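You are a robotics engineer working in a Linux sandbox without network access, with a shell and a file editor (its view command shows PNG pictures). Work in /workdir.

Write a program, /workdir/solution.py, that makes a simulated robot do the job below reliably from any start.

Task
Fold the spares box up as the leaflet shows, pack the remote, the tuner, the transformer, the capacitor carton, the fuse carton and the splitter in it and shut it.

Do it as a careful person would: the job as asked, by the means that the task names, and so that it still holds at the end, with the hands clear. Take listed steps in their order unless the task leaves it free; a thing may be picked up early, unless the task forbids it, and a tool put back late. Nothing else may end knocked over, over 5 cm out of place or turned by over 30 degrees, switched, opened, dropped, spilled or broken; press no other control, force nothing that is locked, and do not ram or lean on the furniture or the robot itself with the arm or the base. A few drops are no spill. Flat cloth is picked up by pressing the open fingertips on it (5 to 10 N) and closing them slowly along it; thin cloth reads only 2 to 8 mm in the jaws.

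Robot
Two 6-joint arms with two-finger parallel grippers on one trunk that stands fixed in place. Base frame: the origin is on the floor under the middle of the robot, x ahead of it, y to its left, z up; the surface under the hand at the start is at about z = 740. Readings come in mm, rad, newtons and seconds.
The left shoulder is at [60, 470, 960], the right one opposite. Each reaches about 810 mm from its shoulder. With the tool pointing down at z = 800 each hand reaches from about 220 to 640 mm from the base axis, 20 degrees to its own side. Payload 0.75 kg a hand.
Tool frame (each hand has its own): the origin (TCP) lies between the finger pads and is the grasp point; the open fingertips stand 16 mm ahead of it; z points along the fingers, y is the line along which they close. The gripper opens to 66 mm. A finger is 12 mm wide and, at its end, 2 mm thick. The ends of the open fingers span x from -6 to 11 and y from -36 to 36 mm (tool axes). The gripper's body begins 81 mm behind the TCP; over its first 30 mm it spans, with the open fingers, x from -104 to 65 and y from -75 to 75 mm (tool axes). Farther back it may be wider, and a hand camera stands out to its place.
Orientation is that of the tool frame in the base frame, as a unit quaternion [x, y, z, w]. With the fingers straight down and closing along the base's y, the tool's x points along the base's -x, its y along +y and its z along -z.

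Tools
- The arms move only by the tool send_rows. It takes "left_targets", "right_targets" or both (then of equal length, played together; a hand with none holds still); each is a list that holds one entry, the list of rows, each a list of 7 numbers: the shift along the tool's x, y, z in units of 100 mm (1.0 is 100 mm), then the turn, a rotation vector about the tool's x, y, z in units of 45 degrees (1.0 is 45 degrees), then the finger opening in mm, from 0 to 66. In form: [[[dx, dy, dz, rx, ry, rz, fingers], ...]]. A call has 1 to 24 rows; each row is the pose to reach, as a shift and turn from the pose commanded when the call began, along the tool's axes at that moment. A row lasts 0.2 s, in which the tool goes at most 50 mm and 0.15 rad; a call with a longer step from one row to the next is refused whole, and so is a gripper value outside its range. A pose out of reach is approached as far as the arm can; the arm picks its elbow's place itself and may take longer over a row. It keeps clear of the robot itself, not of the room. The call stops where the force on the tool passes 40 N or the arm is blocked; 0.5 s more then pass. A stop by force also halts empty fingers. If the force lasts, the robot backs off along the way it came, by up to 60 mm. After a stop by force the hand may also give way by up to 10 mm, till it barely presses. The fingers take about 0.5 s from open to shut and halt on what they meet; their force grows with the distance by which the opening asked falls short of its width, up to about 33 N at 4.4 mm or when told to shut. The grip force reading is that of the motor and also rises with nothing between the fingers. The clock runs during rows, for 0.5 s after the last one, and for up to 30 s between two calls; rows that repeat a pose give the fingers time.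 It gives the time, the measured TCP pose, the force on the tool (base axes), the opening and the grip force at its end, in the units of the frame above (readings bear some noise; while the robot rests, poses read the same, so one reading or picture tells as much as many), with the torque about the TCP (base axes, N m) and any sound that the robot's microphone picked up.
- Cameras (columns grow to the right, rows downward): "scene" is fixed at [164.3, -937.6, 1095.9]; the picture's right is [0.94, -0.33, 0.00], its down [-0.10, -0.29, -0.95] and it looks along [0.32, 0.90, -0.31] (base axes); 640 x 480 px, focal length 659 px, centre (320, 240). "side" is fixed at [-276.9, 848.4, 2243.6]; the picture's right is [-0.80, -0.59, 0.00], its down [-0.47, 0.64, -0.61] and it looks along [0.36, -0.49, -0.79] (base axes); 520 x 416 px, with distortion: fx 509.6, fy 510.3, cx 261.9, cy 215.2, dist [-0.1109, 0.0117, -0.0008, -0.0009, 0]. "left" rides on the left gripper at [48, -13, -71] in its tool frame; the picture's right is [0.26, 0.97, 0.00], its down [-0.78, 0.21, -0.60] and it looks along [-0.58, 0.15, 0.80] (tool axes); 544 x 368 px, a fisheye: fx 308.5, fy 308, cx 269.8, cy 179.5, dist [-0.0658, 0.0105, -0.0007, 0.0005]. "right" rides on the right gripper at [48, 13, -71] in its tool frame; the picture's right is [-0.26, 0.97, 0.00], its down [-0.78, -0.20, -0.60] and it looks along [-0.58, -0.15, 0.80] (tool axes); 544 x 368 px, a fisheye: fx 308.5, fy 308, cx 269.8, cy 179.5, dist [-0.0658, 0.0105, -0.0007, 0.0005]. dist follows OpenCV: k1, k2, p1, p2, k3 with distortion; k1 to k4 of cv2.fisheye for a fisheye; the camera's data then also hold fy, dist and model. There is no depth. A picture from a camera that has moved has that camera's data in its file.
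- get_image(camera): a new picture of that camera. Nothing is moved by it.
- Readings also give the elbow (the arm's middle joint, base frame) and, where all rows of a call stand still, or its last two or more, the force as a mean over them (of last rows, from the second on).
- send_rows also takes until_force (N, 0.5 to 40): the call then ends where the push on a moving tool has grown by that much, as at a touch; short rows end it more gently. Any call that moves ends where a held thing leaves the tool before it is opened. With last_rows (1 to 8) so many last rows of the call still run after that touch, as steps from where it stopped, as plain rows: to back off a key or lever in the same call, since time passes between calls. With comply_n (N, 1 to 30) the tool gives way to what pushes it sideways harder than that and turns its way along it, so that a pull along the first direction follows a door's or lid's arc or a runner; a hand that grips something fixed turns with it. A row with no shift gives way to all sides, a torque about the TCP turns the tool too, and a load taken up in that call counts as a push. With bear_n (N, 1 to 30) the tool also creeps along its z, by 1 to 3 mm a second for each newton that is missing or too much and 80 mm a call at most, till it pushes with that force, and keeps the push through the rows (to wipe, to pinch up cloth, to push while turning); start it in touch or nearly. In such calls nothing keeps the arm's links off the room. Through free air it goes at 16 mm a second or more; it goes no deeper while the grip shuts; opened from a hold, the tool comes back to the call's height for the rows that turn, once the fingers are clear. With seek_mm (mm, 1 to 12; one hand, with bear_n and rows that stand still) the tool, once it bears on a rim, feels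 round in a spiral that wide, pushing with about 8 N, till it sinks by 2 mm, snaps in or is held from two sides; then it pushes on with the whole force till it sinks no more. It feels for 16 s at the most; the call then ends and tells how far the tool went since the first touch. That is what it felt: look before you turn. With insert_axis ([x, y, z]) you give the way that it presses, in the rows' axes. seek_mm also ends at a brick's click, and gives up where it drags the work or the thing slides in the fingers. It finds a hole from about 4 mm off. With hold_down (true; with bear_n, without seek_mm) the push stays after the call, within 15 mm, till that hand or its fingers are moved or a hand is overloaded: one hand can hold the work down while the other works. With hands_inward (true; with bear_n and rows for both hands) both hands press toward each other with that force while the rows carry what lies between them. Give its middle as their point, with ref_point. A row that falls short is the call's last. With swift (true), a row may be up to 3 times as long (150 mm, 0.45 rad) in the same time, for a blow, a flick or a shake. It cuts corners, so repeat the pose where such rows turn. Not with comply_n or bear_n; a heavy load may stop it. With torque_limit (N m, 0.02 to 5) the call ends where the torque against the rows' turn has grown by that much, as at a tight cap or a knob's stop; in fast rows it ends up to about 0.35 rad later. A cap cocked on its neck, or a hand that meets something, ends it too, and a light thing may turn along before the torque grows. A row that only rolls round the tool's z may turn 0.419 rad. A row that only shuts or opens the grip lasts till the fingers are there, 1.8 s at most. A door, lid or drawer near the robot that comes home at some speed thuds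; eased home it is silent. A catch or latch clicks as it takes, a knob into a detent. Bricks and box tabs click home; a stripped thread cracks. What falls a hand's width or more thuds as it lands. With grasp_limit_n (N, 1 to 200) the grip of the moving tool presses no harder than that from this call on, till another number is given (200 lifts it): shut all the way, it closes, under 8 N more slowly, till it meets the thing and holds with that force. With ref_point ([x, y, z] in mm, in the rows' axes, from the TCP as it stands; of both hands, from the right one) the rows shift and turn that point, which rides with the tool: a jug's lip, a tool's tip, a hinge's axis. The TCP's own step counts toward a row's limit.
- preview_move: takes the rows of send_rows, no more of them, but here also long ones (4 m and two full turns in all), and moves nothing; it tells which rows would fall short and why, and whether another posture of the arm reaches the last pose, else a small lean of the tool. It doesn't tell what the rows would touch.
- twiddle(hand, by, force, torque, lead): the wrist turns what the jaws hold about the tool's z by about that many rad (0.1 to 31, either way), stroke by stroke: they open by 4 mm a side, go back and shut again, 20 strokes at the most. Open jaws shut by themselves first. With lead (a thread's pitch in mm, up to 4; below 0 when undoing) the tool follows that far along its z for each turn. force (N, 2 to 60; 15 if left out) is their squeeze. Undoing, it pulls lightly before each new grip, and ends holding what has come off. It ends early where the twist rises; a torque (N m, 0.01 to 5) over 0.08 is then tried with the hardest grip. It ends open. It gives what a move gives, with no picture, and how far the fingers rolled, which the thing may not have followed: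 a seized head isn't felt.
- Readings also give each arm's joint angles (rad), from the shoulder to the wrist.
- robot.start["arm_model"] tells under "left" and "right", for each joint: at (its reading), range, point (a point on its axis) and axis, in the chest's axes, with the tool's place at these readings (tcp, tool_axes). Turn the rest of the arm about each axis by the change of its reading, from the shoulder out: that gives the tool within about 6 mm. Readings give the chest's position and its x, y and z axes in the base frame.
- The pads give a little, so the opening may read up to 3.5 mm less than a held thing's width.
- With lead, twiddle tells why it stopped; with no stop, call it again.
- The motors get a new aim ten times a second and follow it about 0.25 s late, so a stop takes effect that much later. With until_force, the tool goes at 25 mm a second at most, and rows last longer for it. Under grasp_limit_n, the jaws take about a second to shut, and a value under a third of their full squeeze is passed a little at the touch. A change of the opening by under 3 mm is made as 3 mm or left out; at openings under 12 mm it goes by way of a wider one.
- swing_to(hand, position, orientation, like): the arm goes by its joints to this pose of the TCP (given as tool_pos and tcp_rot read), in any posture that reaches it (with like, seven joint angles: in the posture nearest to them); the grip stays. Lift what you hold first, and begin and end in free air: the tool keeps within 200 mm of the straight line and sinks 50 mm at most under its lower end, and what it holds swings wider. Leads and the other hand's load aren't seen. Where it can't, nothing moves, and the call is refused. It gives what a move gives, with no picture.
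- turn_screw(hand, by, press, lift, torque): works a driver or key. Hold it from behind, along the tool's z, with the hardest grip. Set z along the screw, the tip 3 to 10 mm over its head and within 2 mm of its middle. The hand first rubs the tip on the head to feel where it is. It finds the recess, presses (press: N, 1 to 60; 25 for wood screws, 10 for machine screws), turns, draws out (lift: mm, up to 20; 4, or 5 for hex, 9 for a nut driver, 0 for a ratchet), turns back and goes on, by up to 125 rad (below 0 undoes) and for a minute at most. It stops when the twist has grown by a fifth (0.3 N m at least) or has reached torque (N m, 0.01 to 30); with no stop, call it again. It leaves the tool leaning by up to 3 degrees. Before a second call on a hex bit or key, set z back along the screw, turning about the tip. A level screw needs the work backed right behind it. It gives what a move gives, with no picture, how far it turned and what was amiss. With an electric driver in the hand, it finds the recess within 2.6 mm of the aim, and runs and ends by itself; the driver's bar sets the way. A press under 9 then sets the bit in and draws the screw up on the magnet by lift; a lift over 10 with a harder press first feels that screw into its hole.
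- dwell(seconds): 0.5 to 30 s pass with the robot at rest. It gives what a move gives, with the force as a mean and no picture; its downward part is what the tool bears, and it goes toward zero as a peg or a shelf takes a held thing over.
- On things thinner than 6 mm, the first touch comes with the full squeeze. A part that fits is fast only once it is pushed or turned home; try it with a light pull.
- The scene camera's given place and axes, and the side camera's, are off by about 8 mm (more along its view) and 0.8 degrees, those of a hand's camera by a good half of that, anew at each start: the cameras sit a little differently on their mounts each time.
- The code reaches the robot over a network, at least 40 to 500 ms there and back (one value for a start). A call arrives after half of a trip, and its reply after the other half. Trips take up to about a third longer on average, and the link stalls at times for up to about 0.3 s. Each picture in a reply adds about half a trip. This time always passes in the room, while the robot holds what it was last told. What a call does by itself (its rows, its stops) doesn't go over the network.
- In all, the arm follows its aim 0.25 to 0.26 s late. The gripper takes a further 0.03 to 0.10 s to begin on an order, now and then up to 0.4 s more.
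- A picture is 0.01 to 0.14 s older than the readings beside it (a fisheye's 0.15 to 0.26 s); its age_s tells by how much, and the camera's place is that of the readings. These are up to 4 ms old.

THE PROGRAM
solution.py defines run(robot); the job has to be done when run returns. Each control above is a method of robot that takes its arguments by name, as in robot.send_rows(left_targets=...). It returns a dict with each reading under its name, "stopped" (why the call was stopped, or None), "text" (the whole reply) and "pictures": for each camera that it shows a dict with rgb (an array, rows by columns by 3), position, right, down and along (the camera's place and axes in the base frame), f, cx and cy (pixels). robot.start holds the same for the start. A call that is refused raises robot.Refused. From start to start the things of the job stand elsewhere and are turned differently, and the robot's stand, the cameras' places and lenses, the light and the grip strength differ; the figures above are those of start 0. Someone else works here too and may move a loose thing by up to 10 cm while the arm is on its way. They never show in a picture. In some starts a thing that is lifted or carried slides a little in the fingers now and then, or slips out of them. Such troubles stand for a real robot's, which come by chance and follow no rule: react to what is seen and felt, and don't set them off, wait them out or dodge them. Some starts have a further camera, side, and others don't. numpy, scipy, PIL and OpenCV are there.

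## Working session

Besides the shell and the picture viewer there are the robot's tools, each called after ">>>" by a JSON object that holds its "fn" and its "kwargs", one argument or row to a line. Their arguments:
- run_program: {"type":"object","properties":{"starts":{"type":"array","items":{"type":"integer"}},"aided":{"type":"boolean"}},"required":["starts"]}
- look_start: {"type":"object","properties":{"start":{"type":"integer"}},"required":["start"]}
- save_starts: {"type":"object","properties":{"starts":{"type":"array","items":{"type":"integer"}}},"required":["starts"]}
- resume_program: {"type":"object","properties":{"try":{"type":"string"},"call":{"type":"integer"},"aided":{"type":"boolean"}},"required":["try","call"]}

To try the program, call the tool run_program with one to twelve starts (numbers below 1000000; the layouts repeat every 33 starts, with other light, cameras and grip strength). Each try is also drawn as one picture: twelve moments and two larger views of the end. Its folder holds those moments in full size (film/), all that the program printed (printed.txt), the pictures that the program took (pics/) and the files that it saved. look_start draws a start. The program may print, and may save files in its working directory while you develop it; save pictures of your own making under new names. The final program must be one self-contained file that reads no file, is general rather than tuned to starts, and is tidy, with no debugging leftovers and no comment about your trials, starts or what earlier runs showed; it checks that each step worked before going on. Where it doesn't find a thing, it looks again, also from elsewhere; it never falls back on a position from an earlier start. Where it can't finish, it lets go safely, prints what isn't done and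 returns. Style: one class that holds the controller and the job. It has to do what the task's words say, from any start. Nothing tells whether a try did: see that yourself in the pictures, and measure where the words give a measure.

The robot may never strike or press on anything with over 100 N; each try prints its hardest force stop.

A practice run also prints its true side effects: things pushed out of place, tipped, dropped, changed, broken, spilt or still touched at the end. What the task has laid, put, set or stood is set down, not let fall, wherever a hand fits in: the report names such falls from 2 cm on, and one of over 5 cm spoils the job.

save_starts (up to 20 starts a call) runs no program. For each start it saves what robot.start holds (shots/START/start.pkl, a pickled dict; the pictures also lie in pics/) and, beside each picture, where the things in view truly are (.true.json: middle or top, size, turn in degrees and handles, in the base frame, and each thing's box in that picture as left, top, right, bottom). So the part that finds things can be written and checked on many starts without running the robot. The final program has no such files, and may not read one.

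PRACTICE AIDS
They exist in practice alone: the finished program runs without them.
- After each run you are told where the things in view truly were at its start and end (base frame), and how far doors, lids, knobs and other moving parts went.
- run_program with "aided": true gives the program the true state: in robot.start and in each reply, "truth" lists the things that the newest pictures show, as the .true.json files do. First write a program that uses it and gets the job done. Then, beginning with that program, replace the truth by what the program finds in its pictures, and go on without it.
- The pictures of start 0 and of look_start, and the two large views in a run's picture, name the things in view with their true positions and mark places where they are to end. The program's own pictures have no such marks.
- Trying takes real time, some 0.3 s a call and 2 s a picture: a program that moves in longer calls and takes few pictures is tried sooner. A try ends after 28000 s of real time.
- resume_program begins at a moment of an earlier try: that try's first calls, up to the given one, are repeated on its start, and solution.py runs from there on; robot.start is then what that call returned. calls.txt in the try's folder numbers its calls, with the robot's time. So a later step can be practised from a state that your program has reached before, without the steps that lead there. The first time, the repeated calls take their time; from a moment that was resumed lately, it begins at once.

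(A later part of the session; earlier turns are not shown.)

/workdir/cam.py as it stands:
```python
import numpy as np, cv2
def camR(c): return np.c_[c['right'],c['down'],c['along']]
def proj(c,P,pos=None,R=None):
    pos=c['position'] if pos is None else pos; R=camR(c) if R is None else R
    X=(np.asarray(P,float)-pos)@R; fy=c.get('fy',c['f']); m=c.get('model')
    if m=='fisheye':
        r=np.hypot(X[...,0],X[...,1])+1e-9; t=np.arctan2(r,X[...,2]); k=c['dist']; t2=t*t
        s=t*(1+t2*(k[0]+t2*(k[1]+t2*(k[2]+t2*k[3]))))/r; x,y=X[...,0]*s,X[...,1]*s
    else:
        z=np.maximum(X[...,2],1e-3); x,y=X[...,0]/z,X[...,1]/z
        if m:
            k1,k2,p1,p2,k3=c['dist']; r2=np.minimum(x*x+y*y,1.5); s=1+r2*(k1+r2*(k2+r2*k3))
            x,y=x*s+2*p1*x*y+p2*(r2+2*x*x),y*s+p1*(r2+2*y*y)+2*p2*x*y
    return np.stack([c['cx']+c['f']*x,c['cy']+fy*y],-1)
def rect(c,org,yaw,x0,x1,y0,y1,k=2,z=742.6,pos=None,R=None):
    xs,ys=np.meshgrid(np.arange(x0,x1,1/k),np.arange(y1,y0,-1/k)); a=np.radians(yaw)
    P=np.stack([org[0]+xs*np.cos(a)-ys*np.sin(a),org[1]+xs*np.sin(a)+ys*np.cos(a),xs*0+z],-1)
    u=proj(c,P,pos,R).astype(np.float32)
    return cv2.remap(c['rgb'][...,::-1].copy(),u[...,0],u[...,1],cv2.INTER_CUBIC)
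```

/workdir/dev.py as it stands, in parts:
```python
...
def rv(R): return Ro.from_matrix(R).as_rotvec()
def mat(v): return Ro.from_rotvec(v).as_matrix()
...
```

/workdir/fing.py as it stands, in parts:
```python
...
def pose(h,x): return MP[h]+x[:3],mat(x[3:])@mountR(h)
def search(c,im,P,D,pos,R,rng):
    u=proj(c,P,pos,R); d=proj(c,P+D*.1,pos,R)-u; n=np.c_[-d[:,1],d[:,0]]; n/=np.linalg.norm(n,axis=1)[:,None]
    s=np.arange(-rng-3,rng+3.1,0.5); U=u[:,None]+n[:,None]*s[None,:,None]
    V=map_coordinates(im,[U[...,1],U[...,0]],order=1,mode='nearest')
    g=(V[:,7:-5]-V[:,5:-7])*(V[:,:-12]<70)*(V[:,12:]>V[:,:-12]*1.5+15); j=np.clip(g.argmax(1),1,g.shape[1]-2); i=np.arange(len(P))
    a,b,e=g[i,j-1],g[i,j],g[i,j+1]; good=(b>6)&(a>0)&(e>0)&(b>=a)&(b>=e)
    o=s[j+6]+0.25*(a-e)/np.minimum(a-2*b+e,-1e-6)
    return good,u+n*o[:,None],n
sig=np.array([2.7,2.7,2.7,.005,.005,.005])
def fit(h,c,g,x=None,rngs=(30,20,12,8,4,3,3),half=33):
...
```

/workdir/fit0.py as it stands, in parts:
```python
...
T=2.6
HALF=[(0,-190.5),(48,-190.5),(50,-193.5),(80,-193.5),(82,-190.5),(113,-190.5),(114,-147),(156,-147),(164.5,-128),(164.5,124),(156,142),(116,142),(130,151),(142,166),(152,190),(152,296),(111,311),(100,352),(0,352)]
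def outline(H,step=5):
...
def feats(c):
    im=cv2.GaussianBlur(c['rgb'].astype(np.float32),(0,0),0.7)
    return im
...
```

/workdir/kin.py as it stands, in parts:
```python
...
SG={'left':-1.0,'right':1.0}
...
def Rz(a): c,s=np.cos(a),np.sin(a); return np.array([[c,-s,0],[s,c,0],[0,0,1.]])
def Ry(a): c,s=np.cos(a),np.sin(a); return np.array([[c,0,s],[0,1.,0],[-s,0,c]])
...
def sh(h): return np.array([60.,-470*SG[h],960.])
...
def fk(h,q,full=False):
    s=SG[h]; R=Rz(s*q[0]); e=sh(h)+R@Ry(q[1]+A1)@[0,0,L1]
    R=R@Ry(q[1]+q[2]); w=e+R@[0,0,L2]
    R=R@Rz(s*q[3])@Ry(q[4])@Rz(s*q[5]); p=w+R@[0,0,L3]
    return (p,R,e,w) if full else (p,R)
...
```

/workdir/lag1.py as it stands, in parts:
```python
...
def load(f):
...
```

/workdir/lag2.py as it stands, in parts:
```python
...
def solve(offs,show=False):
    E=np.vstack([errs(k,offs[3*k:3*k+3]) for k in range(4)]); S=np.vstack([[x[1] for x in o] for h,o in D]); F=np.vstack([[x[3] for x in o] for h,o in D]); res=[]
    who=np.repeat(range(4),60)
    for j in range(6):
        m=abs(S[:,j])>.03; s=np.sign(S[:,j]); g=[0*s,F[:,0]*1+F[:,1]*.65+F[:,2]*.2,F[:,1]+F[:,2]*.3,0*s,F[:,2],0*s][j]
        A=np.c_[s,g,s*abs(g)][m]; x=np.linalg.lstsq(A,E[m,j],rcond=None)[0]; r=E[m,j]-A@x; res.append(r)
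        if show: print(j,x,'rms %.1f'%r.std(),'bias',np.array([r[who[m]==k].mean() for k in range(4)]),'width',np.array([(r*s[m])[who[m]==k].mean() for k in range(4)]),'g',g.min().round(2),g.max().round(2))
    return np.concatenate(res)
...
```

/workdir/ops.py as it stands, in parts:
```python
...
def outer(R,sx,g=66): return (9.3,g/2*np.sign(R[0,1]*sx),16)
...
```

```bash
cd /workdir && cp solution.py collect44.py && cat ops.py ops2.py
```

```text
from dev2 import *
rad=np.radians
def hand(h,lx=0,ly=0):
    """closing along X, camera toward the own shoulder; lean ly along the arm's heading, then lx toward +X"""
    return Ry(-rad(lx))@tool(90*SG[h],ly)
def outer(R,sx,g=66): return (9.3,g/2*np.sign(R[0,1]*sx),16)
TIP=(9.3,0,16)
def drag(d,x,y,yaw,F=6):
    RL,RR=hand('left',0,10),hand('right',0,10)
    def P(z,f=0): return dict(left=W([0,230,z],RL,0,[0,0,-f],TIP),right=W([0,-40,z],RR,0,[0,0,-f],TIP))
    d.run(**P(60)); d.run(**P(15),learn=True); d.run(**P(2.6,F),v=5)
    d.bo=np.array([x,y,740.]); d.bR=Rz(rad(yaw))
    d.run(**P(2.6,F),v=8,tag='drag'); d.run(**P(70)); d.pic('scene')
def plank(d,sx,y,N,top,under=0):
    """side sx is held down, the opposite edge is lifted"""
    h,o=('right','left') if sx>0 else ('left','right'); ty={'left':30,'right':35}
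    RH=hand(h,0,ty[h]); RO=hand(o,5*sx,ty[o]); a=outer(RO,-sx)
    def lift(psi,r=281,z=0,n=N,fz=0):
        T=Ry(sx*rad(psi)); return W(np.array([sx*116.5,y,1.3])+T@[-sx*r,0,z-1.3],Ry(sx*rad(psi)*.5)@RO,66,T@[sx*n,0,-fz],a)
    hold=lambda z,f=0:W([sx*137,y,z],RH,0,[0,0,-f],TIP)
    d.run(**{h:hold(70),o:lift(0,287,70,0)}); d.run(**{h:hold(15),o:lift(0,287,15,0)},learn=True)
    d.run(**{h:hold(2.6,18),o:lift(0,286,under,0,4*(under==0))},v=5,tag='down')
    d.run(**{o:[lift(0,281,under,0,4*(under==0)),lift(0,281,under,N,4*(under==0))]},v=4,tag='engage')
    up=[lift(p,z=under) for p in (0,1,3,6,*np.arange(12,top+1,6))]
    d.run(**{o:up},v=35,tag='up'); d.pic('scene',False)
    d.call('dwell',seconds=3)
    d.run(**{o:up[::-1][1:-1]+[lift(.5,287,under,0)]},v=35,tag='lower')
    d.run(**{h:hold(70),o:lift(0,290,70,0)}); d.pic('scene')
U=np.arange(0,61,1.)
def finger(g,side=0):
    """points on the long edges of one finger (side +-1 in tool y) or of both"""
    return np.array([[x,s*y,16-u] for s in ((side,) if side else (1,-1)) for u in U for x in (-.5-.21*u,9.3+.35*u) for y in (g/2+.09*u,g/2+2.07+.42*u)])
def touch(R,P,at,tip,n,plane,up,edge):
    """shift tip (the place of tool point `at`) along n till the finger points below the edge just touch the plane"""
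    Q=(P-at)@R.T+tip; m=Q@up<=edge
    return tip+n*(plane-(Q[m]@n).min())
def hold(d,h,x,y,z=2.6,F=0,ty=30): return W([x,y,z],hand(h,0,ty),0,[0,0,-F],TIP)
def bend(d,h,o,hd,path,groups,f,fmax,tol=2.5,tag='bend'):
    """path(angle, force) is followed group by group; the force adapts to the lag, the holder pushes back and tracks the box"""
    p0=d.tip(o,hd.at); bo=d.bo.copy()
    for G in groups:
        for i in range(4):
            ws=[path(t,f) for t in (G if i==0 else G[-1:])]
            hs=[W(hd.p-d.bR.T@(d.bo-bo),hd.R,hd.g,hd.F-w.F*[1,1,0],hd.at) for w in ws]
            d.run(**{h:ws,o:hs},v=10,quiet=True)
            sh_=(d.tip(o,hd.at)+d.bR.T@(d.bo-bo)-p0)*[1,1,0]; n=unit(path(G[-1],1).F)
            lag=n@(ws[-1].p+sh_-d.bR.T@(d.bo-bo)-d.tip(h,ws[-1].at)); d.bo=bo+d.bR@sh_
            d.say(d.n0+len(d.log)-1,tag,G[-1],'f %.1f lag %.1f'%(f,lag),'tip',d.tip(h,ws[-1].at),'shift',sh_,d.last['stopped'] or '')
            k=1/(n[2]**2/1.5+(1-n[2]**2)/.45); f0=f; f=float(np.clip(f+.8*k*lag,0,fmax))
            if lag<tol or f0>=fmax: break
    return f
def side(d,sx,a0,top=150,secs=8):
    h,o=('right','left') if sx>0 else ('left','right'); y=-50*sx
    R=hand(h,-5*sx,35 if sx>0 else 20); a=outer(R,sx); P=finger(66,np.sign(a[1])); H=np.array([sx*116.5,y,1.3])
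    def arc(th,f=0,gap=0):
        t=rad(th); u=np.array([sx*np.cos(t),0,np.sin(t)]); n=np.array([sx*np.sin(t),0,-np.cos(t)])
        if th<=100:
            e=H+48*u+1.3*n; dz=min(np.interp(th,[60,100],[16,11]),e[2]); p=e-[sx*(dz*np.tan(rad(10))-gap),0,dz]; N=-n if th>65 else unit(-n-np.interp(th,[20,70],[5,0])*u)
        else: p=H+37*u+1.3*n; N=unit(-n-[0,0,np.interp(th,[125,145],[0,1])])
        return W(p,R,66,N*f,a)
    out=lambda z:W([sx*171,y,z],R,66,at=a); hd=hold(d,o,0,-y*1.3,F=24)
    d.run(**{h:out(70),o:hold(d,o,0,-y*1.3,70)}); d.run(**{h:out(15),o:hold(d,o,0,-y*1.3,15)},learn=True)
    d.run(**{h:out(0),o:hd},v=5,tag='down')
    f=bend(d,h,o,hd,arc,[(a0,a0,20,30,40),(55,70),(85,95),(108,120),(135,)],6,12)
    bend(d,h,o,hd,arc,[(top,)],f+3,22,1); d.pic('scene',False)
    d.call('dwell',seconds=secs); d.pic('scene',False)
    d.run(**{h:[arc(t) for t in (130,110,95)]+[W([sx*135,y,45],R,66,at=a),W([sx*135,y,80],R,66,at=a)],o:hold(d,o,0,-y*1.3,F=15)},v=12,tag='back')
    d.run(**{o:hold(d,o,0,-y*1.3,80)}); d.pic('scene')
def ear(d,sx,sy,top,secs=3,a0=-25):
    h='left' if sy>0 else 'right'; o='left' if sy<0 else 'right'; H=np.array([sx*116.5,sy*88.3,0]); r=46 if sy<0 else 43
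    def arc(ph,f=0,gap=0,dz=0):
        R=Ry(sx*rad(np.interp(ph,[30,130],[4,-4])))@tool(SG[h]*(90-sx*.25*max(ph,0)),np.interp(ph,[0,90],[34,20]) if sx>0 else 15); a=outer(R,sx); a=(0,a[1],16); P=finger(66,np.sign(a[1]))
        t=rad(ph); u=np.array([-sx*np.sin(t),sy*np.cos(t),0]); n=np.array([sx*np.cos(t),sy*np.sin(t),0]); z=14+9*max(0,np.sin(t))
        return W(touch(R,P,a,H+r*u+[0,0,z],n,H@n+1.3+gap,np.array([0,0,1.]),40)+[0,0,dz],R,66,-n*f,a)
    hd=lambda z,F=0:hold(d,o,-sx*25,-sy*70,z,F)
    d.run(**{h:arc(a0,0,12,65),o:hd(80)}); d.run(**{h:arc(a0,0,8),o:hd(15)},learn=True,v=12); d.run(**{o:hd(2.6,18)},v=5)
    bend(d,h,o,hd(2.6,18),arc,[(a0,-15,0,15,30,45),(60,75,90,105),(120,135),(top,)],1.5,4,tag='ear'); d.pic('scene',False)
    d.call('dwell',seconds=secs)
    d.run(**{h:[arc(top-20),arc(top-45),arc(top-70),arc(top-70,0,4,60)],o:hd(2.6,15)},v=12,tag='back'); d.run(**{o:hd(80)}); d.pic('scene')
def shift(d,x,y,yaw,F=7):
    def P(z,f=0): return dict(left=hold(d,'left',0,200,z,f,15),right=hold(d,'right',0,-40,z,f,15))
    d.run(**P(80)); d.run(**P(15),learn=True); d.run(**P(2.6,F),v=5)
    d.bo=np.array([x,y,740.]); d.bR=Rz(rad(yaw))
    d.run(**P(2.6,F),v=8,tag='drag'); d.run(**P(80)); d.pic('scene')
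def pitch(d,sy,top=36,secs=3):
    """wall sy is held down, the tray is lifted by its near side"""
    h,o=('left','right') if sy<0 else ('right','left'); H=np.array([0,sy*91.6,1.3]); R=hand(h,4,38)
    def P(psi,g=0,dz=0):
        T=Rx(-sy*rad(psi)); return W(H+T@(np.array([-119,-sy*5,24])-H)+[0,0,dz],T@R,g)
    hd=lambda z,F=0:hold(d,o,20,sy*112,z,F,35)
    d.run(**{h:W(None,None,40),o:W(None,None,0)})
    d.run(**{h:P(0,40,65),o:hd(85)}); d.run(**{h:P(0,40),o:hd(15)},learn=True,v=15)
    d.run(**{h:P(0),o:hd(2.6,18)},v=5,hold=2,tag='grip')
    up=[P(p) for p in np.linspace(0,top,5)[1:]]
    d.run(**{h:up},v=15,tag='pitch'); d.pic('scene',False); d.call('dwell',seconds=secs)
    d.run(**{o:hd(85)}); d.run(**{h:up[::-1][1:]+[P(0)]},v=15); d.run(**{h:P(0,30)},hold=2); d.run(**{h:P(0,30,65)}); d.pic('scene')
def roll(d,r=30,a0=15):
    h='right'; H=np.array([0,-91.6,1.3]); hd=lambda z,F=0:hold(d,'left',0,50,z,F,35)
    def arc(th,rho,g,ty,r,gap=0,f=0,fg=None):
        """front wall at th, rolled by rho; the inner finger touches the inner wall's outside r from its hinge"""
        R=Rx(rad(ty))@tool(0); dr=lambda a:np.array([0,-np.cos(rad(a)),np.sin(rad(a))]); u=dr(th+rho); n=dr(th+rho-90)
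        c=H+48.1*dr(th)+6.6*dr(th+min(rho*.8,90))+r*u+(1.3+gap)*n
        return W(c,R,g if fg is None else fg,-n*f,(4.4,g/2+(2.07 if th+rho<180 else 0),16))
    d.run(left=hd(85),right=W([0,-215,90],Rx(rad(35))@tool(0),0)); d.run(left=hd(15),right=W([0,-205,10],None,0),learn=True)
    d.run(left=hd(2.6,24),v=5)
    d.run(right=[W([0,-178,6],None,0)]+[arc(t,5,0,35,33,2,1) for t in (25,40,55,70)],v=12,tag='raise')
    d.run(right=[arc(70+i*4,5+i,11*i,35-2*i,34,0,1+i*.6) for i in range(1,6)],v=12,tag='over'); d.pic('scene',False)
    G=lambda p:np.interp(p,[90,120,135,150],[54,46,38,29]); TY=lambda p:np.interp(p,[90,150],[25,2])
    path=lambda p,f:arc(90,p,G(p),TY(p),np.interp(p,[40,150],[35,30]),0,f); f=5
    for gr in ((15,30),(45,60),(75,90),(105,120),(135,150)):
        f=bend(d,h,'left',hd(2.6,24),path,[gr],f,14,tag='roll')
    R=tool(0); d.run(left=hd(2.6,10),right=[W([0,-81,20],R,22)],v=4,hold=2,tag='pinch')
    d.run(right=[W([0,-82,10],R,24,[0,0,-3])],v=4,hold=2,tag='pinch'); lock(d)
def lock(d):
    hd=lambda z,F=0:hold(d,'left',0,50,z,F,35); P=lambda ty,g,y=-85,z=11,fz=0:W([0,y,z],Rx(rad(ty))@tool(0),g,[0,0,fz])
    d.run(left=hd(2.6,24),right=P(0,0),hold=3,tag='p')
    for ty in (7,-7,8,-8):
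        r=d.run(right=P(ty,0),w=.04,hold=3,tag='rot')
        if 'click' in r.get('heard',''): break
    d.run(right=P(0,40),hold=3); d.run(right=P(0,40,z=90),left=hd(85)); d.pic('scene')
def nudge(d):
    RL,RR=hand('left',0,15),hand('right',0,15)
    def P(x,z,f=0): return dict(left=W([-x,30,z],RL,66,[f,0,0],outer(RL,-1)),right=W([x,-30,z],RR,66,[-f,0,0],outer(RR,1)))
    d.run(**P(140,90)); d.run(**P(140,30),learn=True); d.run(**P(116,30,3),v=6,hold=3,tag='nudge'); d.pic('scene',False)
    d.run(**P(135,30)); d.run(**P(135,90)); d.pic('scene')
def lidf(b,l):
    t=rad(b+l); return np.array([0,91.6+48*np.cos(rad(b)),1.3+48*np.sin(rad(b))]),np.array([0,np.cos(t),np.sin(t)]),np.array([0,-np.sin(t),np.cos(t)])
def raise_(d,top=48):
    b0=d.ang('back wall'); hd=lambda z,F=0:hold(d,'right',0,-10,z,F,30)
    def P(t,r=190,gap=0,f=0):
        L,u,n=lidf(min(t,90),max(t-90,0)); return W(L+r*u-(1.3+gap)*n,hand('left',0,np.interp(t,[20,60],[40,55])),0,n*f,(0,0,16))
    e=lidf(b0,0); e=e[0]+212*e[1]; R=hand('left',0,40); z=max(e[2]-28,8)
    d.run(left=W([0,e[1]+25,e[2]+60],R,0),right=hd(85)); d.run(left=W([0,e[1]+20,z],R,0),right=hd(15),learn=True); d.run(right=hd(2.6,20),v=5)
    d.run(left=[W([0,e[1]-14,z],R,0),P(30,198,15),P(45,195,4),P(60),P(75),P(90,f=1)],v=20,tag='raise'); d.pic('scene',False)
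    d.run(left=[P(t,160,f=1.5) for t in np.arange(102,90+top+1,12)],v=20,tag='raise'); d.pic('scene',False); d.call('dwell',seconds=5)
    d.run(left=[P(t,170) for t in (120,100,85,70)]+[P(65,190,30),P(65,260,50)],v=20); d.run(right=hd(85)); d.pic('scene')
def turn(d,x,y):
    R=tool(0); P=lambda z,g:W([0,-88.3,z],R,g)
    d.run(right=P(90,40)); d.run(right=P(22,40),learn=True); d.run(right=P(22,0),hold=3)
    o0,a0=d.bo.copy(),np.arctan2(d.bR[1,0],d.bR[0,0]); ws=[]
    for u in np.linspace(0,1,9)[1:]:
        T=d.bR.T@Rz(a0+(-np.pi/2-a0)*u); ws.append(W(d.bR.T@(np.array([x,y,740])-o0)*u+T@[0,-88.3,23],T@R,0))
    d.run(right=ws,v=15,w=.08,tag='turn'); d.bo=np.array([x,y,740.]); d.bR=Rz(-np.pi/2)
    d.run(right=P(22,40),hold=3); d.run(right=P(90,40)); d.pic('scene')
def sideways(sx,tilt,fwd=0):
    """turned box: hand of side sx, fingers lean toward the middle, camera outward"""
    return Rx(rad(fwd))@tool(90+90*sx,tilt)
def hold2(sx,z,F=0): return W([sx*60,-35,z],sideways(sx,35,-10),0,[0,0,-F],TIP)
HS={-1:'left',1:'right'}
def wing(d,sx,top=115,secs=4):
    h,o=HS[sx],HS[-sx]; b,l=d.ang('back wall'),d.ang('lid'); X=np.array([sx,0,0.])
    def P(w,g,s=140,k=0):
        L,u,n=lidf(b+k,l); e=X*np.cos(rad(w))+n*np.sin(rad(w)); return W(L+s*u+112*X+24*e,np.c_[e,np.cross(-u,e),-u],g,at=(4.4,0,0))
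    k=max(0,100-b-l)
    def A(g,s):
        w=P(0,g,s); w.R=Rx(rad(k))@w.R; return w
    w=A(50,200); w.p=w.p+60*X
    d.run(**{h:[W(d.tip(h)*[1,1,0]+[0,0,150],None,50),w,A(50,200)],o:hold2(-sx,90)}); d.run(**{h:A(50,140),o:hold2(-sx,15)},learn=True,v=15); d.run(**{o:hold2(-sx,2.6,18)},v=5)
    d.run(**{h:P(0,50,k=k)},v=8); d.run(**{h:P(0,0,k=k)},hold=3,tag='grip'); d.pic('scene',False)
    d.run(**{h:[P(w,0,k=k) for w in np.linspace(0,top,9)]},tag='wing'); d.pic('scene',False); d.call('dwell',seconds=secs)
    d.run(**{h:[P(w,0,k=k) for w in np.linspace(top,.58*top,4)]}); d.run(**{h:P(.58*top,24,k=k)},hold=2); d.run(**{h:P(.58*top,24,210,k)}); d.run(**{o:hold2(-sx,90)}); d.pic('scene')
def flap(d,top=105,secs=4):
    h,o='right','left'; b,l=d.ang('back wall'),d.ang('lid')
    def P(p,g,r=26):
        L,u,n=lidf(b,l); e=u*np.cos(rad(p))+n*np.sin(rad(p)); x=np.array([1.,0,0]); return W(L+172.9*u+r*e+[55,0,0],np.c_[x,np.cross(-e,x),-e]@Ry(-rad(15)),g,at=(4.4,0,0))
    k=max(0,115-b-l)
    def A(g,r):
        w=P(0,g,r); w.R=Rx(rad(k))@w.R; return w
    w=A(60,70); w.p=w.p+[100,-40,0]
    d.run(**{h:[W(d.tip(h)*[1,1,0]+[0,0,200],None,60),w,A(60,70)],o:hold2(-1,90)}); d.run(**{h:A(60,26),o:hold2(-1,15)},learn=True,v=15); d.run(**{o:hold2(-1,2.6,18)},v=5)
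    d.run(**{h:A(0,26)},hold=3,tag='grip'); d.pic('scene',False)
    d.run(**{h:[P(w,0) for w in np.linspace(k,top,8)]},tag='flap'); d.pic('scene',False); d.call('dwell',seconds=secs)
    d.run(**{h:[P(w,0) for w in np.linspace(top,.57*top,4)]}); d.run(**{h:P(.57*top,30)},hold=2); d.run(**{h:P(.57*top,30,80)}); d.run(**{o:hold2(-1,90)}); d.pic('scene')
from ops import *
X=np.array([1.,0,0])
def lidang(d):
    T={t['name']:t for t in d.log[-1][2]['truth']} if 'truth' in d.log[-1][2] else {}
    g=lambda n,v:T['spares box '+n]['now'] if 'spares box '+n in T else v
    return g('back wall',43),g('lid',1)
def raise_(d,b0=12.5,top=12):
    hd=lambda z,F=0:hold(d,'right',0,-10,z,F,30)
    def P(t,r=190,gap=0,f=0):
        L,u,n=lidf(min(t,90),max(t-90,0)); return W(L+r*u-(1.3+gap)*n,hand('left',0,np.interp(t,[20,60],[40,55])),0,n*f,(0,0,16))
    e=lidf(b0,0); e=e[0]+212*e[1]; R=hand('left',0,40); z=max(e[2]-28,8)
    d.run(left=W([0,e[1]+25,e[2]+60],R,0),right=hd(85)); d.run(left=W([0,e[1]+20,z],R,0),right=hd(15),learn=True); d.run(right=hd(2.6,20),v=5)
    d.run(left=[W([0,e[1]-14,z],R,0),P(30,198,15),P(45,195,4),P(60),P(75),P(90,170,f=1),P(90+top,160,f=2)],v=20,tag='raise'); d.pic('scene',False); d.call('dwell',seconds=10)
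    d.run(left=[P(t,r) for t,r in ((85,175),(70,190),(55,195))]+[P(45,200,10),P(45,260,20)],v=20); d.pic('scene')
def wing(d,sx,top=150,secs=6,gam=28):
    b,l=lidang(d); L,u,n=lidf(b,l)
    def P(w,g,s=136,rho=27):
        e=sx*X*np.cos(rad(w))+n*np.sin(rad(w)); z=-u*np.cos(rad(gam))-e*np.sin(rad(gam)); return W(L+s*u+112*sx*X+rho*e,axes(z,np.cross(-u,-sx*e)),g)
    d.run(left=P(0,50,225)); d.run(left=P(0,50),learn=True,v=15); d.run(left=P(0,0),hold=3,tag='grip'); d.pic('scene',False)
    d.run(left=[P(w,0) for w in np.linspace(0,top,9)],tag='wing'); d.pic('scene',False); d.call('dwell',seconds=secs)
    d.run(left=[P(w,0) for w in np.linspace(top,.58*top,4)]); d.run(left=P(.58*top,24),hold=2); d.run(left=P(.58*top,24,235,40)); d.pic('scene')
def flap(d,top=105,secs=4,x=-30):
    b,l=lidang(d); L,u,n=lidf(b,l)
    def P(p,g,r=14):
        e=u*np.cos(rad(p))+n*np.sin(rad(p)); return W(L+172.9*u+r*e+x*X,np.c_[-X,np.cross(-e,-X),-e],g)
    d.run(right=hold(d,'right',0,-10,90)); d.run(left=P(0,50,70),right=W([0,-200,120],hand('right',0,15),0)); d.run(left=P(0,50),learn=True,v=15)
    d.run(left=P(0,0),hold=3,tag='grip'); d.pic('scene',False)
    d.run(left=[P(w,0) for w in np.linspace(0,top,8)],tag='flap'); d.pic('scene',False); d.call('dwell',seconds=secs)
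    d.run(left=[P(w,0) for w in np.linspace(top,.57*top,4)]); d.run(left=P(.57*top,30),hold=2); d.run(left=P(.57*top,30,80)); d.pic('scene')

SPOT={'remote':(0,57),'transformer':(-72,1),'tuner':(66,1),'capacitor carton':(-8,1),'fuse carton':(-35,-45),'splitter':(35,-45)}
def pack(d):
    import top; T=top.truth(0)
    d.run(left=W([0,330,260],tool(0),66))
    for k in ('remote','transformer','tuner','capacitor carton','splitter','fuse carton'):
        t=T[k]; h='left' if t['centre'][1]>0 else 'right'; yaw=t['yaw']+(90 if t['size'][0]<t['size'][1] else 0); w=min(t['size'][:2])
        yaw=(yaw+90)%180-90; c=d.bR.T@(np.array(t['centre'])-d.bo); R=d.bR.T@tool(yaw); z=5; hi=235 if h=='left' else 110
        if k=='fuse carton': hi=120
        d.run(**{h:[W([*d.tip(h)[:2],hi],None),W([c[0],c[1],hi],R,60),W([c[0],c[1],50],R,60)]},v=40); d.run(**{h:W([c[0],c[1],z],R,60)},learn=True,v=12)
        d.run(**{h:W([c[0],c[1],z],R,0)},hold=4,tag='grip '+k)
        x,y=SPOT[k]; R2=tool(0); tilt=Rx(rad(12*SG[h]))
        d.run(**{h:[W([c[0],c[1],hi],R),W([x,y,hi],tilt@R2),W([x,y,60],R2)]},v=35); d.run(**{h:W([x,y,z+2.6],R2)},learn=True,v=10,tag='put')
        d.run(**{h:W([x,y,z+2.6],R2,w+7)},hold=3); d.run(**{h:[W([x,y,70],R2),W([x,y,hi],tilt@R2)]})
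        if k=='transformer': d.run(left=W([0,330,260],tool(0),66))
    d.run(right=W([0,-220,120],tool(0),0)); d.pic('scene')
def push(t,r,gap=0,f=0,x=0):
    L,u,n=lidf(min(t,90),max(t-90,0)); return W(L+r*u-(1.3+gap)*n+x*X,hand('left',0,np.interp(t,[100,150],[58,52])),0,n*f,(0,0,16))
def close1(d,ts):
    d.run(left=[W([0,350,200],hand('left',0,58),0),push(40,260,30),push(40,160,25)]); d.run(left=[push(50,158),push(65,155),push(80,152)],learn=True,v=12); d.pic('scene',False)
    for t in ts:
        d.run(left=push(t,np.interp(t,[80,150],[152,135]),f=1.5),v=8,tag='lid %d'%t); d.pic('scene',False)

def wing2(d,sx,top=148,secs=5,gam=22):
    b,l=lidang(d); L,u,n=lidf(b,l); a=-sx*X; R=axes(-u*np.cos(rad(gam))+a*np.sin(rad(gam)),np.cross(-u,-X) if False else n)
    if R[0,0]>0: R=R@Rz(np.pi)
    lead=9.3 if R[:,0]@a>0 else -.5
    def P(x,lo,hi,s=122,f=0): return W(L+s*u+112*sx*X+x*a+(lo+hi)/2*n,R,hi-lo,f*a,(lead,0,16))
    G=1.3+40*np.sin(rad(top))
    d.run(left=P(-35,-14,30,235)); d.run(left=P(-30,-14,30),learn=True,v=15)
    d.run(left=[P(-8,-12,29),P(5,-10,28,f=2),P(16,-6,26,f=3),P(25,-2,G+2,f=3)],v=5,hold=2,tag='sweep'); d.pic('scene',False)
    d.run(left=P(40,-1.3,G,f=3),v=4,hold=2,tag='sweep'); d.pic('scene',False); d.call('dwell',seconds=secs)
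    d.run(left=[P(30,-8,32),P(10,-10,34),P(-25,-12,34),P(-35,-12,34,235)],v=12); d.pic('scene')


LEAD=(-.5,0,16)
def vee(al,p,f=0,gap=0,rho=24):
    a=np.interp(p,[60,100],[14,24])
    L,u,n=lidf(90,90-al); e=u*np.cos(rad(p))+n*np.sin(rad(p)); m=-u*np.sin(rad(p))+n*np.cos(rad(p)); F=L+172.9*u
    A,B=F-a*u-1.3*n,F+rho*e-1.3*m; y=unit(A-B); z=np.cross(X,y)*-1
    if z[2]>0: z=-z
    return W((A+B)/2-gap*z,axes(z,y),np.linalg.norm(A-B),-u*f+n*1.4*(f>0))
def back(y=93,z=38,f=0): return W([0,y,z],hand('left',0,35),0,[0,-f,0],LEAD)
def tuck(d):
    d.run(left=[push(150,135,f=1.5),push(157,90,f=3)],v=5,tag='lid '); d.pic('scene')
    w=vee(19,60,0,40)
    d.run(right=[W([0,-190,150],w.R,w.g),w]); d.run(right=vee(19,60,0,12),learn=True,v=6); d.run(right=vee(19,64,1),v=5,tag='engage'); d.pic('scene',False)
    d.run(left=[push(157,90,25),back(70,110),back(120,70),back(110)],v=20); d.run(left=back(f=1),v=5,learn=True,tag='back'); d.pic('scene')
    for al,p,f in ((19,80,4),(18.5,95,6),(18,110,8),(14,110,8),(10,105,7)):
        w=vee(al,p,f); w.p=w.p+[0,2,1]
        d.run(right=w,left=back(f=f),v=4,hold=2,tag='tuck %d'%al); d.pic('scene',False)
    L,u,n=lidf(90,80.5); A=L+149*u-1.3*n; g=d.g['right']; R=tool(0)
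    d.run(right=W(A,R,g,[0,0,-2],(4.4,g/2,16)),left=back(f=3),v=4,w=.06); d.pic('scene',False)
    top=lambda z,f=0:W([0,-57,z],R,66,[0,0,-f],(4.4,33,16))
    d.run(right=[W(A,R,g+(66-g)*k/4,[0,0,-2],(4.4,(g+(66-g)*k/4)/2,16)) for k in (1,2,3,4)],v=3)
    d.run(right=top(50.6,8),v=4,hold=3,tag='press'); d.pic('scene',False)
    d.run(right=top(62),v=3); d.pic('scene',False); d.run(right=top(110),v=6); d.pic('scene',False); d.run(left=[back(110),back(130,120)],v=8); d.pic('scene',False); d.call('dwell',seconds=15); d.pic('scene')
```

```bash
cd /workdir && cat mont.py; ls runs/044_start9/pics | head -10; python3 - <<'E'
import pickle,numpy as np,cv2
ims=[]
for s in (0,9,20):
    L=pickle.load(open(f'runs/044_start{s}/log.pkl','rb'))
    C=[(k,c) for nm,kw,r in L if nm=='get_image' for k,c in r['pictures'].items()]
    print(s,len(C),C[0][1].keys())
    ims.append(np.hstack([cv2.resize(C[i][1]['rgb'][...,::-1],None,fx=.6,fy=.6,interpolation=cv2.INTER_AREA) for i in (3,25,40,55,75)]))
cv2.imwrite('v/m.png',np.vstack(ims))
E
```

```text
import sys,cv2,numpy as np,glob,os
def mont(files,out,cols=4,w=480):
    ims=[]
    for f in files:
        i=cv2.imread(f); h=int(w*0.72); k=min(w/i.shape[1],h/i.shape[0]); i=cv2.resize(i,None,fx=k,fy=k,interpolation=cv2.INTER_AREA if k<1 else cv2.INTER_CUBIC)
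        c=np.zeros((h,w,3),np.uint8); c[:i.shape[0],:i.shape[1]]=i[:h,:w]; cv2.putText(c,os.path.basename(f)[:-4],(3,15),0,0.5,(0,255,255),1); ims.append(c)
    while len(ims)%cols: ims.append(ims[0]*0)
    cv2.imwrite(out,np.vstack([np.hstack(ims[i:i+cols]) for i in range(0,len(ims),cols)]))
if __name__=='__main__':
    run=sorted(glob.glob('runs/%s*'%sys.argv[1]))[-1] if sys.argv[1]!='last' else sorted(glob.glob('runs/*'))[-1]
    pat=sys.argv[2] if len(sys.argv)>2 else '*'
    cols=int(sys.argv[3]) if len(sys.argv)>3 else 4; w=int(sys.argv[4]) if len(sys.argv)>4 else 400
    fs=sum([sorted(f for f in glob.glob(run+'/pics/'+p+'.png') if '/000_' not in f) for p in pat.split(',')],[])
    mont(fs,'v/m.png',cols,w)
000_left.json
000_left.png
000_right.json
000_right.png
000_scene.json
000_scene.png
000_side.json
000_side.png
006_left.json
006_left.png
0 87 dict_keys(['position', 'right', 'down', 'along', 'f', 'cx', 'cy', 'fy', 'dist', 'model', 'age_s', 'rgb', 'q', 'dir'])
9 88 dict_keys(['position', 'right', 'down', 'along', 'f', 'cx', 'cy', 'fy', 'dist', 'model', 'age_s', 'rgb', 'q', 'dir'])
20 85 dict_keys(['position', 'right', 'down', 'along', 'f', 'cx', 'cy', 'fy', 'dist', 'model', 'age_s', 'rgb', 'q', 'dir'])
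```

View /workdir/v/m.png

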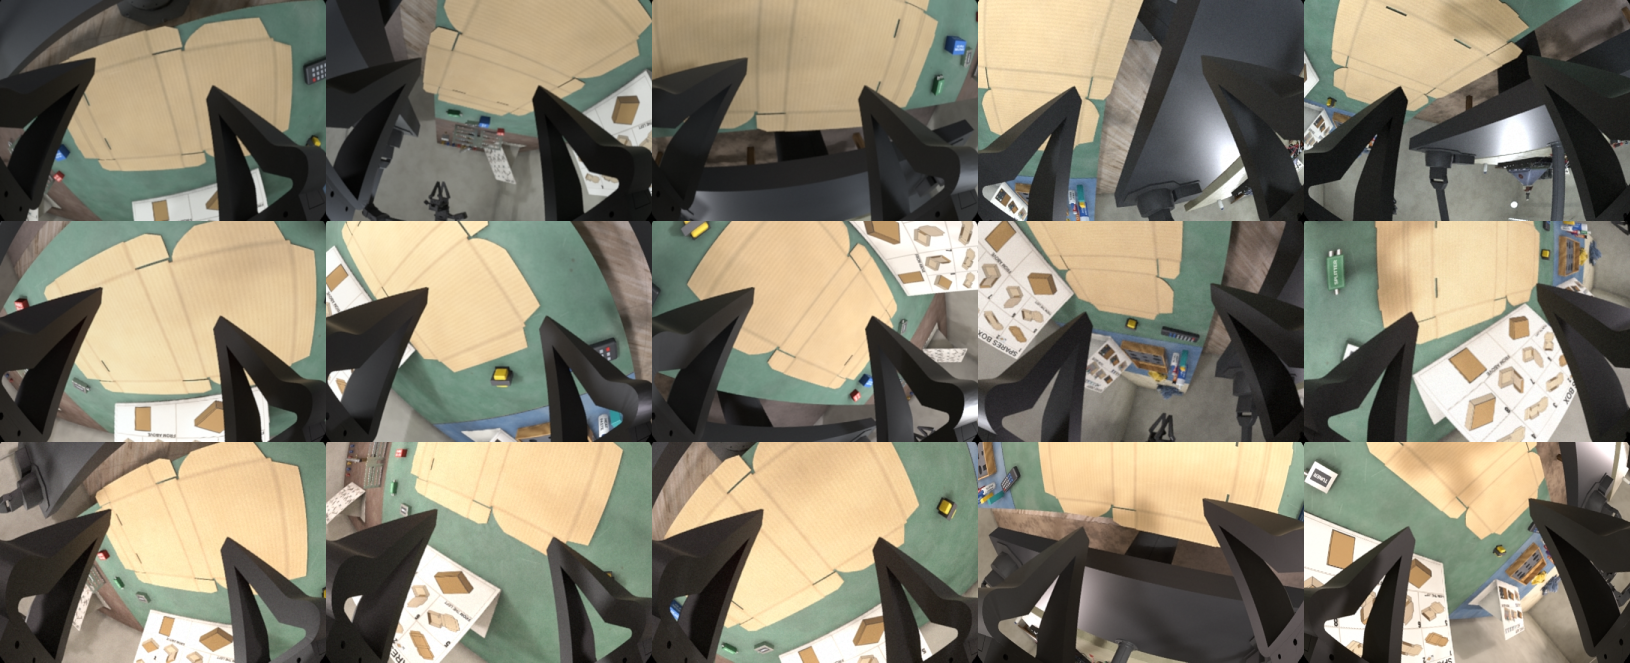

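```bash
cd /workdir && cat > cal1.py <<'E'
from fit0 import *
import fing,sys
from dev import Ro
from scipy.optimize import least_squares
np.set_printoptions(precision=1,suppress=True,linewidth=200)
G=np.array([9.33,-0.47,0.35,2.07,0.21,0.42,0.05,0.09,0,0.07])
P0,N0=outline(HALF)
def grav(h,q):
    p,R,e,w=fk(h,q,True); S=sh(h); az=Rz(SG[h]*q[0]); a1=az[:,1]; Rf=az@Ry(q[1]+q[2]); a3=Rf[:,2]*SG[h]; a4=(Rf@Rz(SG[h]*q[3]))[:,1]
    ms=[(0.8,(S+e)/2,1),(0.9,(e+w)/2,2),(1.0,w+R[:,2]*90-R[:,0]*10,5)]
    tq=lambda o,a,k:sum(m*np.cross(c-o,[0,0,-9.81e-3])@a for m,c,j in ms if j>=k)
    return np.array([0,tq(S,a1,1),tq(e,a1,2),tq(w,a3,3),tq(w,a4,4),tq(w,R[:,2]*SG[h],5)])
def fitpose(c,im,P,N,p0,R0,sig,rngs):
    x=np.zeros(6); pose=lambda x:(p0+x[:3],mat(x[3:])@R0)
    for rng in rngs:
        Q,u,n=search(c,im,P,N,*pose(x),rng)
        f=lambda x:((proj(c,Q,*pose(x))-u)*n).sum(1)
        for it in range(3):
            r=f(x); J=np.stack([(f(x+np.eye(6)[k]*sig[k]*1e-3)-r)/1e-3 for k in range(6)],1)
            sc=rng/5; w=1/(1+(r/sc)**2)/(2*sc)**2
            H=J.T@(J*w[:,None]); x-=sig*np.linalg.solve(H+np.eye(6),J.T@(w*r)+x/sig)
    return (*pose(x),H/np.outer(sig,sig),np.median(abs(f(x))) if len(Q) else 9,(abs(f(x))<1).sum())
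if __name__=='__main__':
  out={}
  for s in (0,9,20):
    L=pickle.load(open(f'runs/044_start{s}/log.pkl','rb')); t=[t for t in L[0][2]['truth'] if t['name']=='spares box'][0]; print(t)
    o=np.r_[t['centre'][:2],740]; Rb=Rz(np.radians(t['yaw'])); Pw=P0@Rb.T+o; Nw=N0@Rb.T
    for h in SG:
        C=[r['pictures'][h] for nm,kw,r in L if nm=='get_image' and h in r['pictures']]
        xm=fing.fit(h,L[0][2]['pictures'][h],G)[0]; ims=[feats(c) for c in C]; v=np.zeros(6)
        def cam(v,q): p,R=fk(h,q+v); mp,mR=fing.pose(h,xm); return p+R@mp,R@mR
        for it in range(3):
            k=(1,.4,.2)[it]
            F=[fitpose(c,im,Pw,Nw,*cam(v,c['q'][h]),np.array([12,12,12,.06,.06,.06])*(k if it<2 else 1),(35,25,15,10,6,4,3) if it==0 else (10,6,4,3,2.5)) for c,im in zip(C,ims)]
            def res(v): return np.concatenate([v/.04]+[np.r_[(p-f[0])/3,rv(R@f[1].T)/.01] for c,f in zip(C,F) if f[4]>60 for p,R in [cam(v,c['q'][h])]])
            v=least_squares(res,v,loss='cauchy').x
        print(s,h,xm[:3],np.degrees(xm[3:]),np.degrees(v),np.median([f[3] for f in F]),sorted(f[4] for f in F)[::6])
        out[s,h]=dict(xm=xm,v=v,o=o,obs=[(c['q'][h],c['dir'],*f) for c,f in zip(C,F)])
  pickle.dump(out,open('cal1.pkl','wb'))
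E
time python3 cal1.py
```

```text
{'name': 'spares box', 'centre': [394.0, -49.0, 741.0], 'size': [233.0, 183.0, 3.0], 'yaw': -6.0, 'tilt': 0, 'foot_top_z': [740.0, 743.0]}
0 left [ 2.1  5.2 -0.8] [-0.   0.1 -0.1] [ 1.6  0.5 -0.7 -3.6  0.3  0.1] 0.1904712177640277 [np.int64(76), np.int64(100), np.int64(118), np.int64(125), np.int64(134), np.int64(144), np.int64(150), np.int64(184)]
0 right [-3.3 -0.6  4.3] [ 0.   0.1 -0.1] [ 0.6  1.3 -1.5 -2.9  2.6  2.2] 0.23692080049975103 [np.int64(62), np.int64(91), np.int64(113), np.int64(123), np.int64(129), np.int64(141), np.int64(164), np.int64(178)]
{'name': 'spares box', 'centre': [493.0, 5.0, 741.0], 'size': [233.0, 183.0, 3.0], 'yaw': -5.0, 'tilt': 0, 'foot_top_z': [740.0, 743.0]}
9 left [5.  0.3 2.3] [ 0.1  0.1 -0.1] [-0.1 -0.3  0.2  0.8 -0.8  1.2] 0.2271313215174618 [np.int64(32), np.int64(84), np.int64(99), np.int64(124), np.int64(137), np.int64(166), np.int64(181), np.int64(209)]
9 right [ 1.5 -5.   3.9] [ 0.2  0.1 -0.1] [ 0.4  1.7 -2.2 -2.7  4.1  3.3] 0.27317396163313107 [np.int64(75), np.int64(112), np.int64(126), np.int64(142), np.int64(153), np.int64(167), np.int64(192), np.int64(229)]
{'name': 'spares box', 'centre': [392.0, -119.0, 741.0], 'size': [233.0, 183.0, 3.0], 'yaw': -3.0, 'tilt': 0, 'foot_top_z': [740.0, 743.0]}
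20 left [ 4.6 -4.7  1.6] [-0.1  0.1  0.2] [-0.3 -0.4 -0.   1.1  0.8  1.8] 0.177613730590657 [np.int64(11), np.int64(49), np.int64(86), np.int64(103), np.int64(120), np.int64(128), np.int64(136), np.int64(155)]
20 right [-0.3 -2.8 -1. ] [ 0.1  0.  -0.2] [-1.9 -1.5  1.4  5.3 -0.7 -3.2] 0.22505788255113934 [np.int64(54), np.int64(73), np.int64(84), np.int64(96), np.int64(109), np.int64(121), np.int64(127)]
real	0m26.485s
user	0m25.943s
sys	0m0.574s
```

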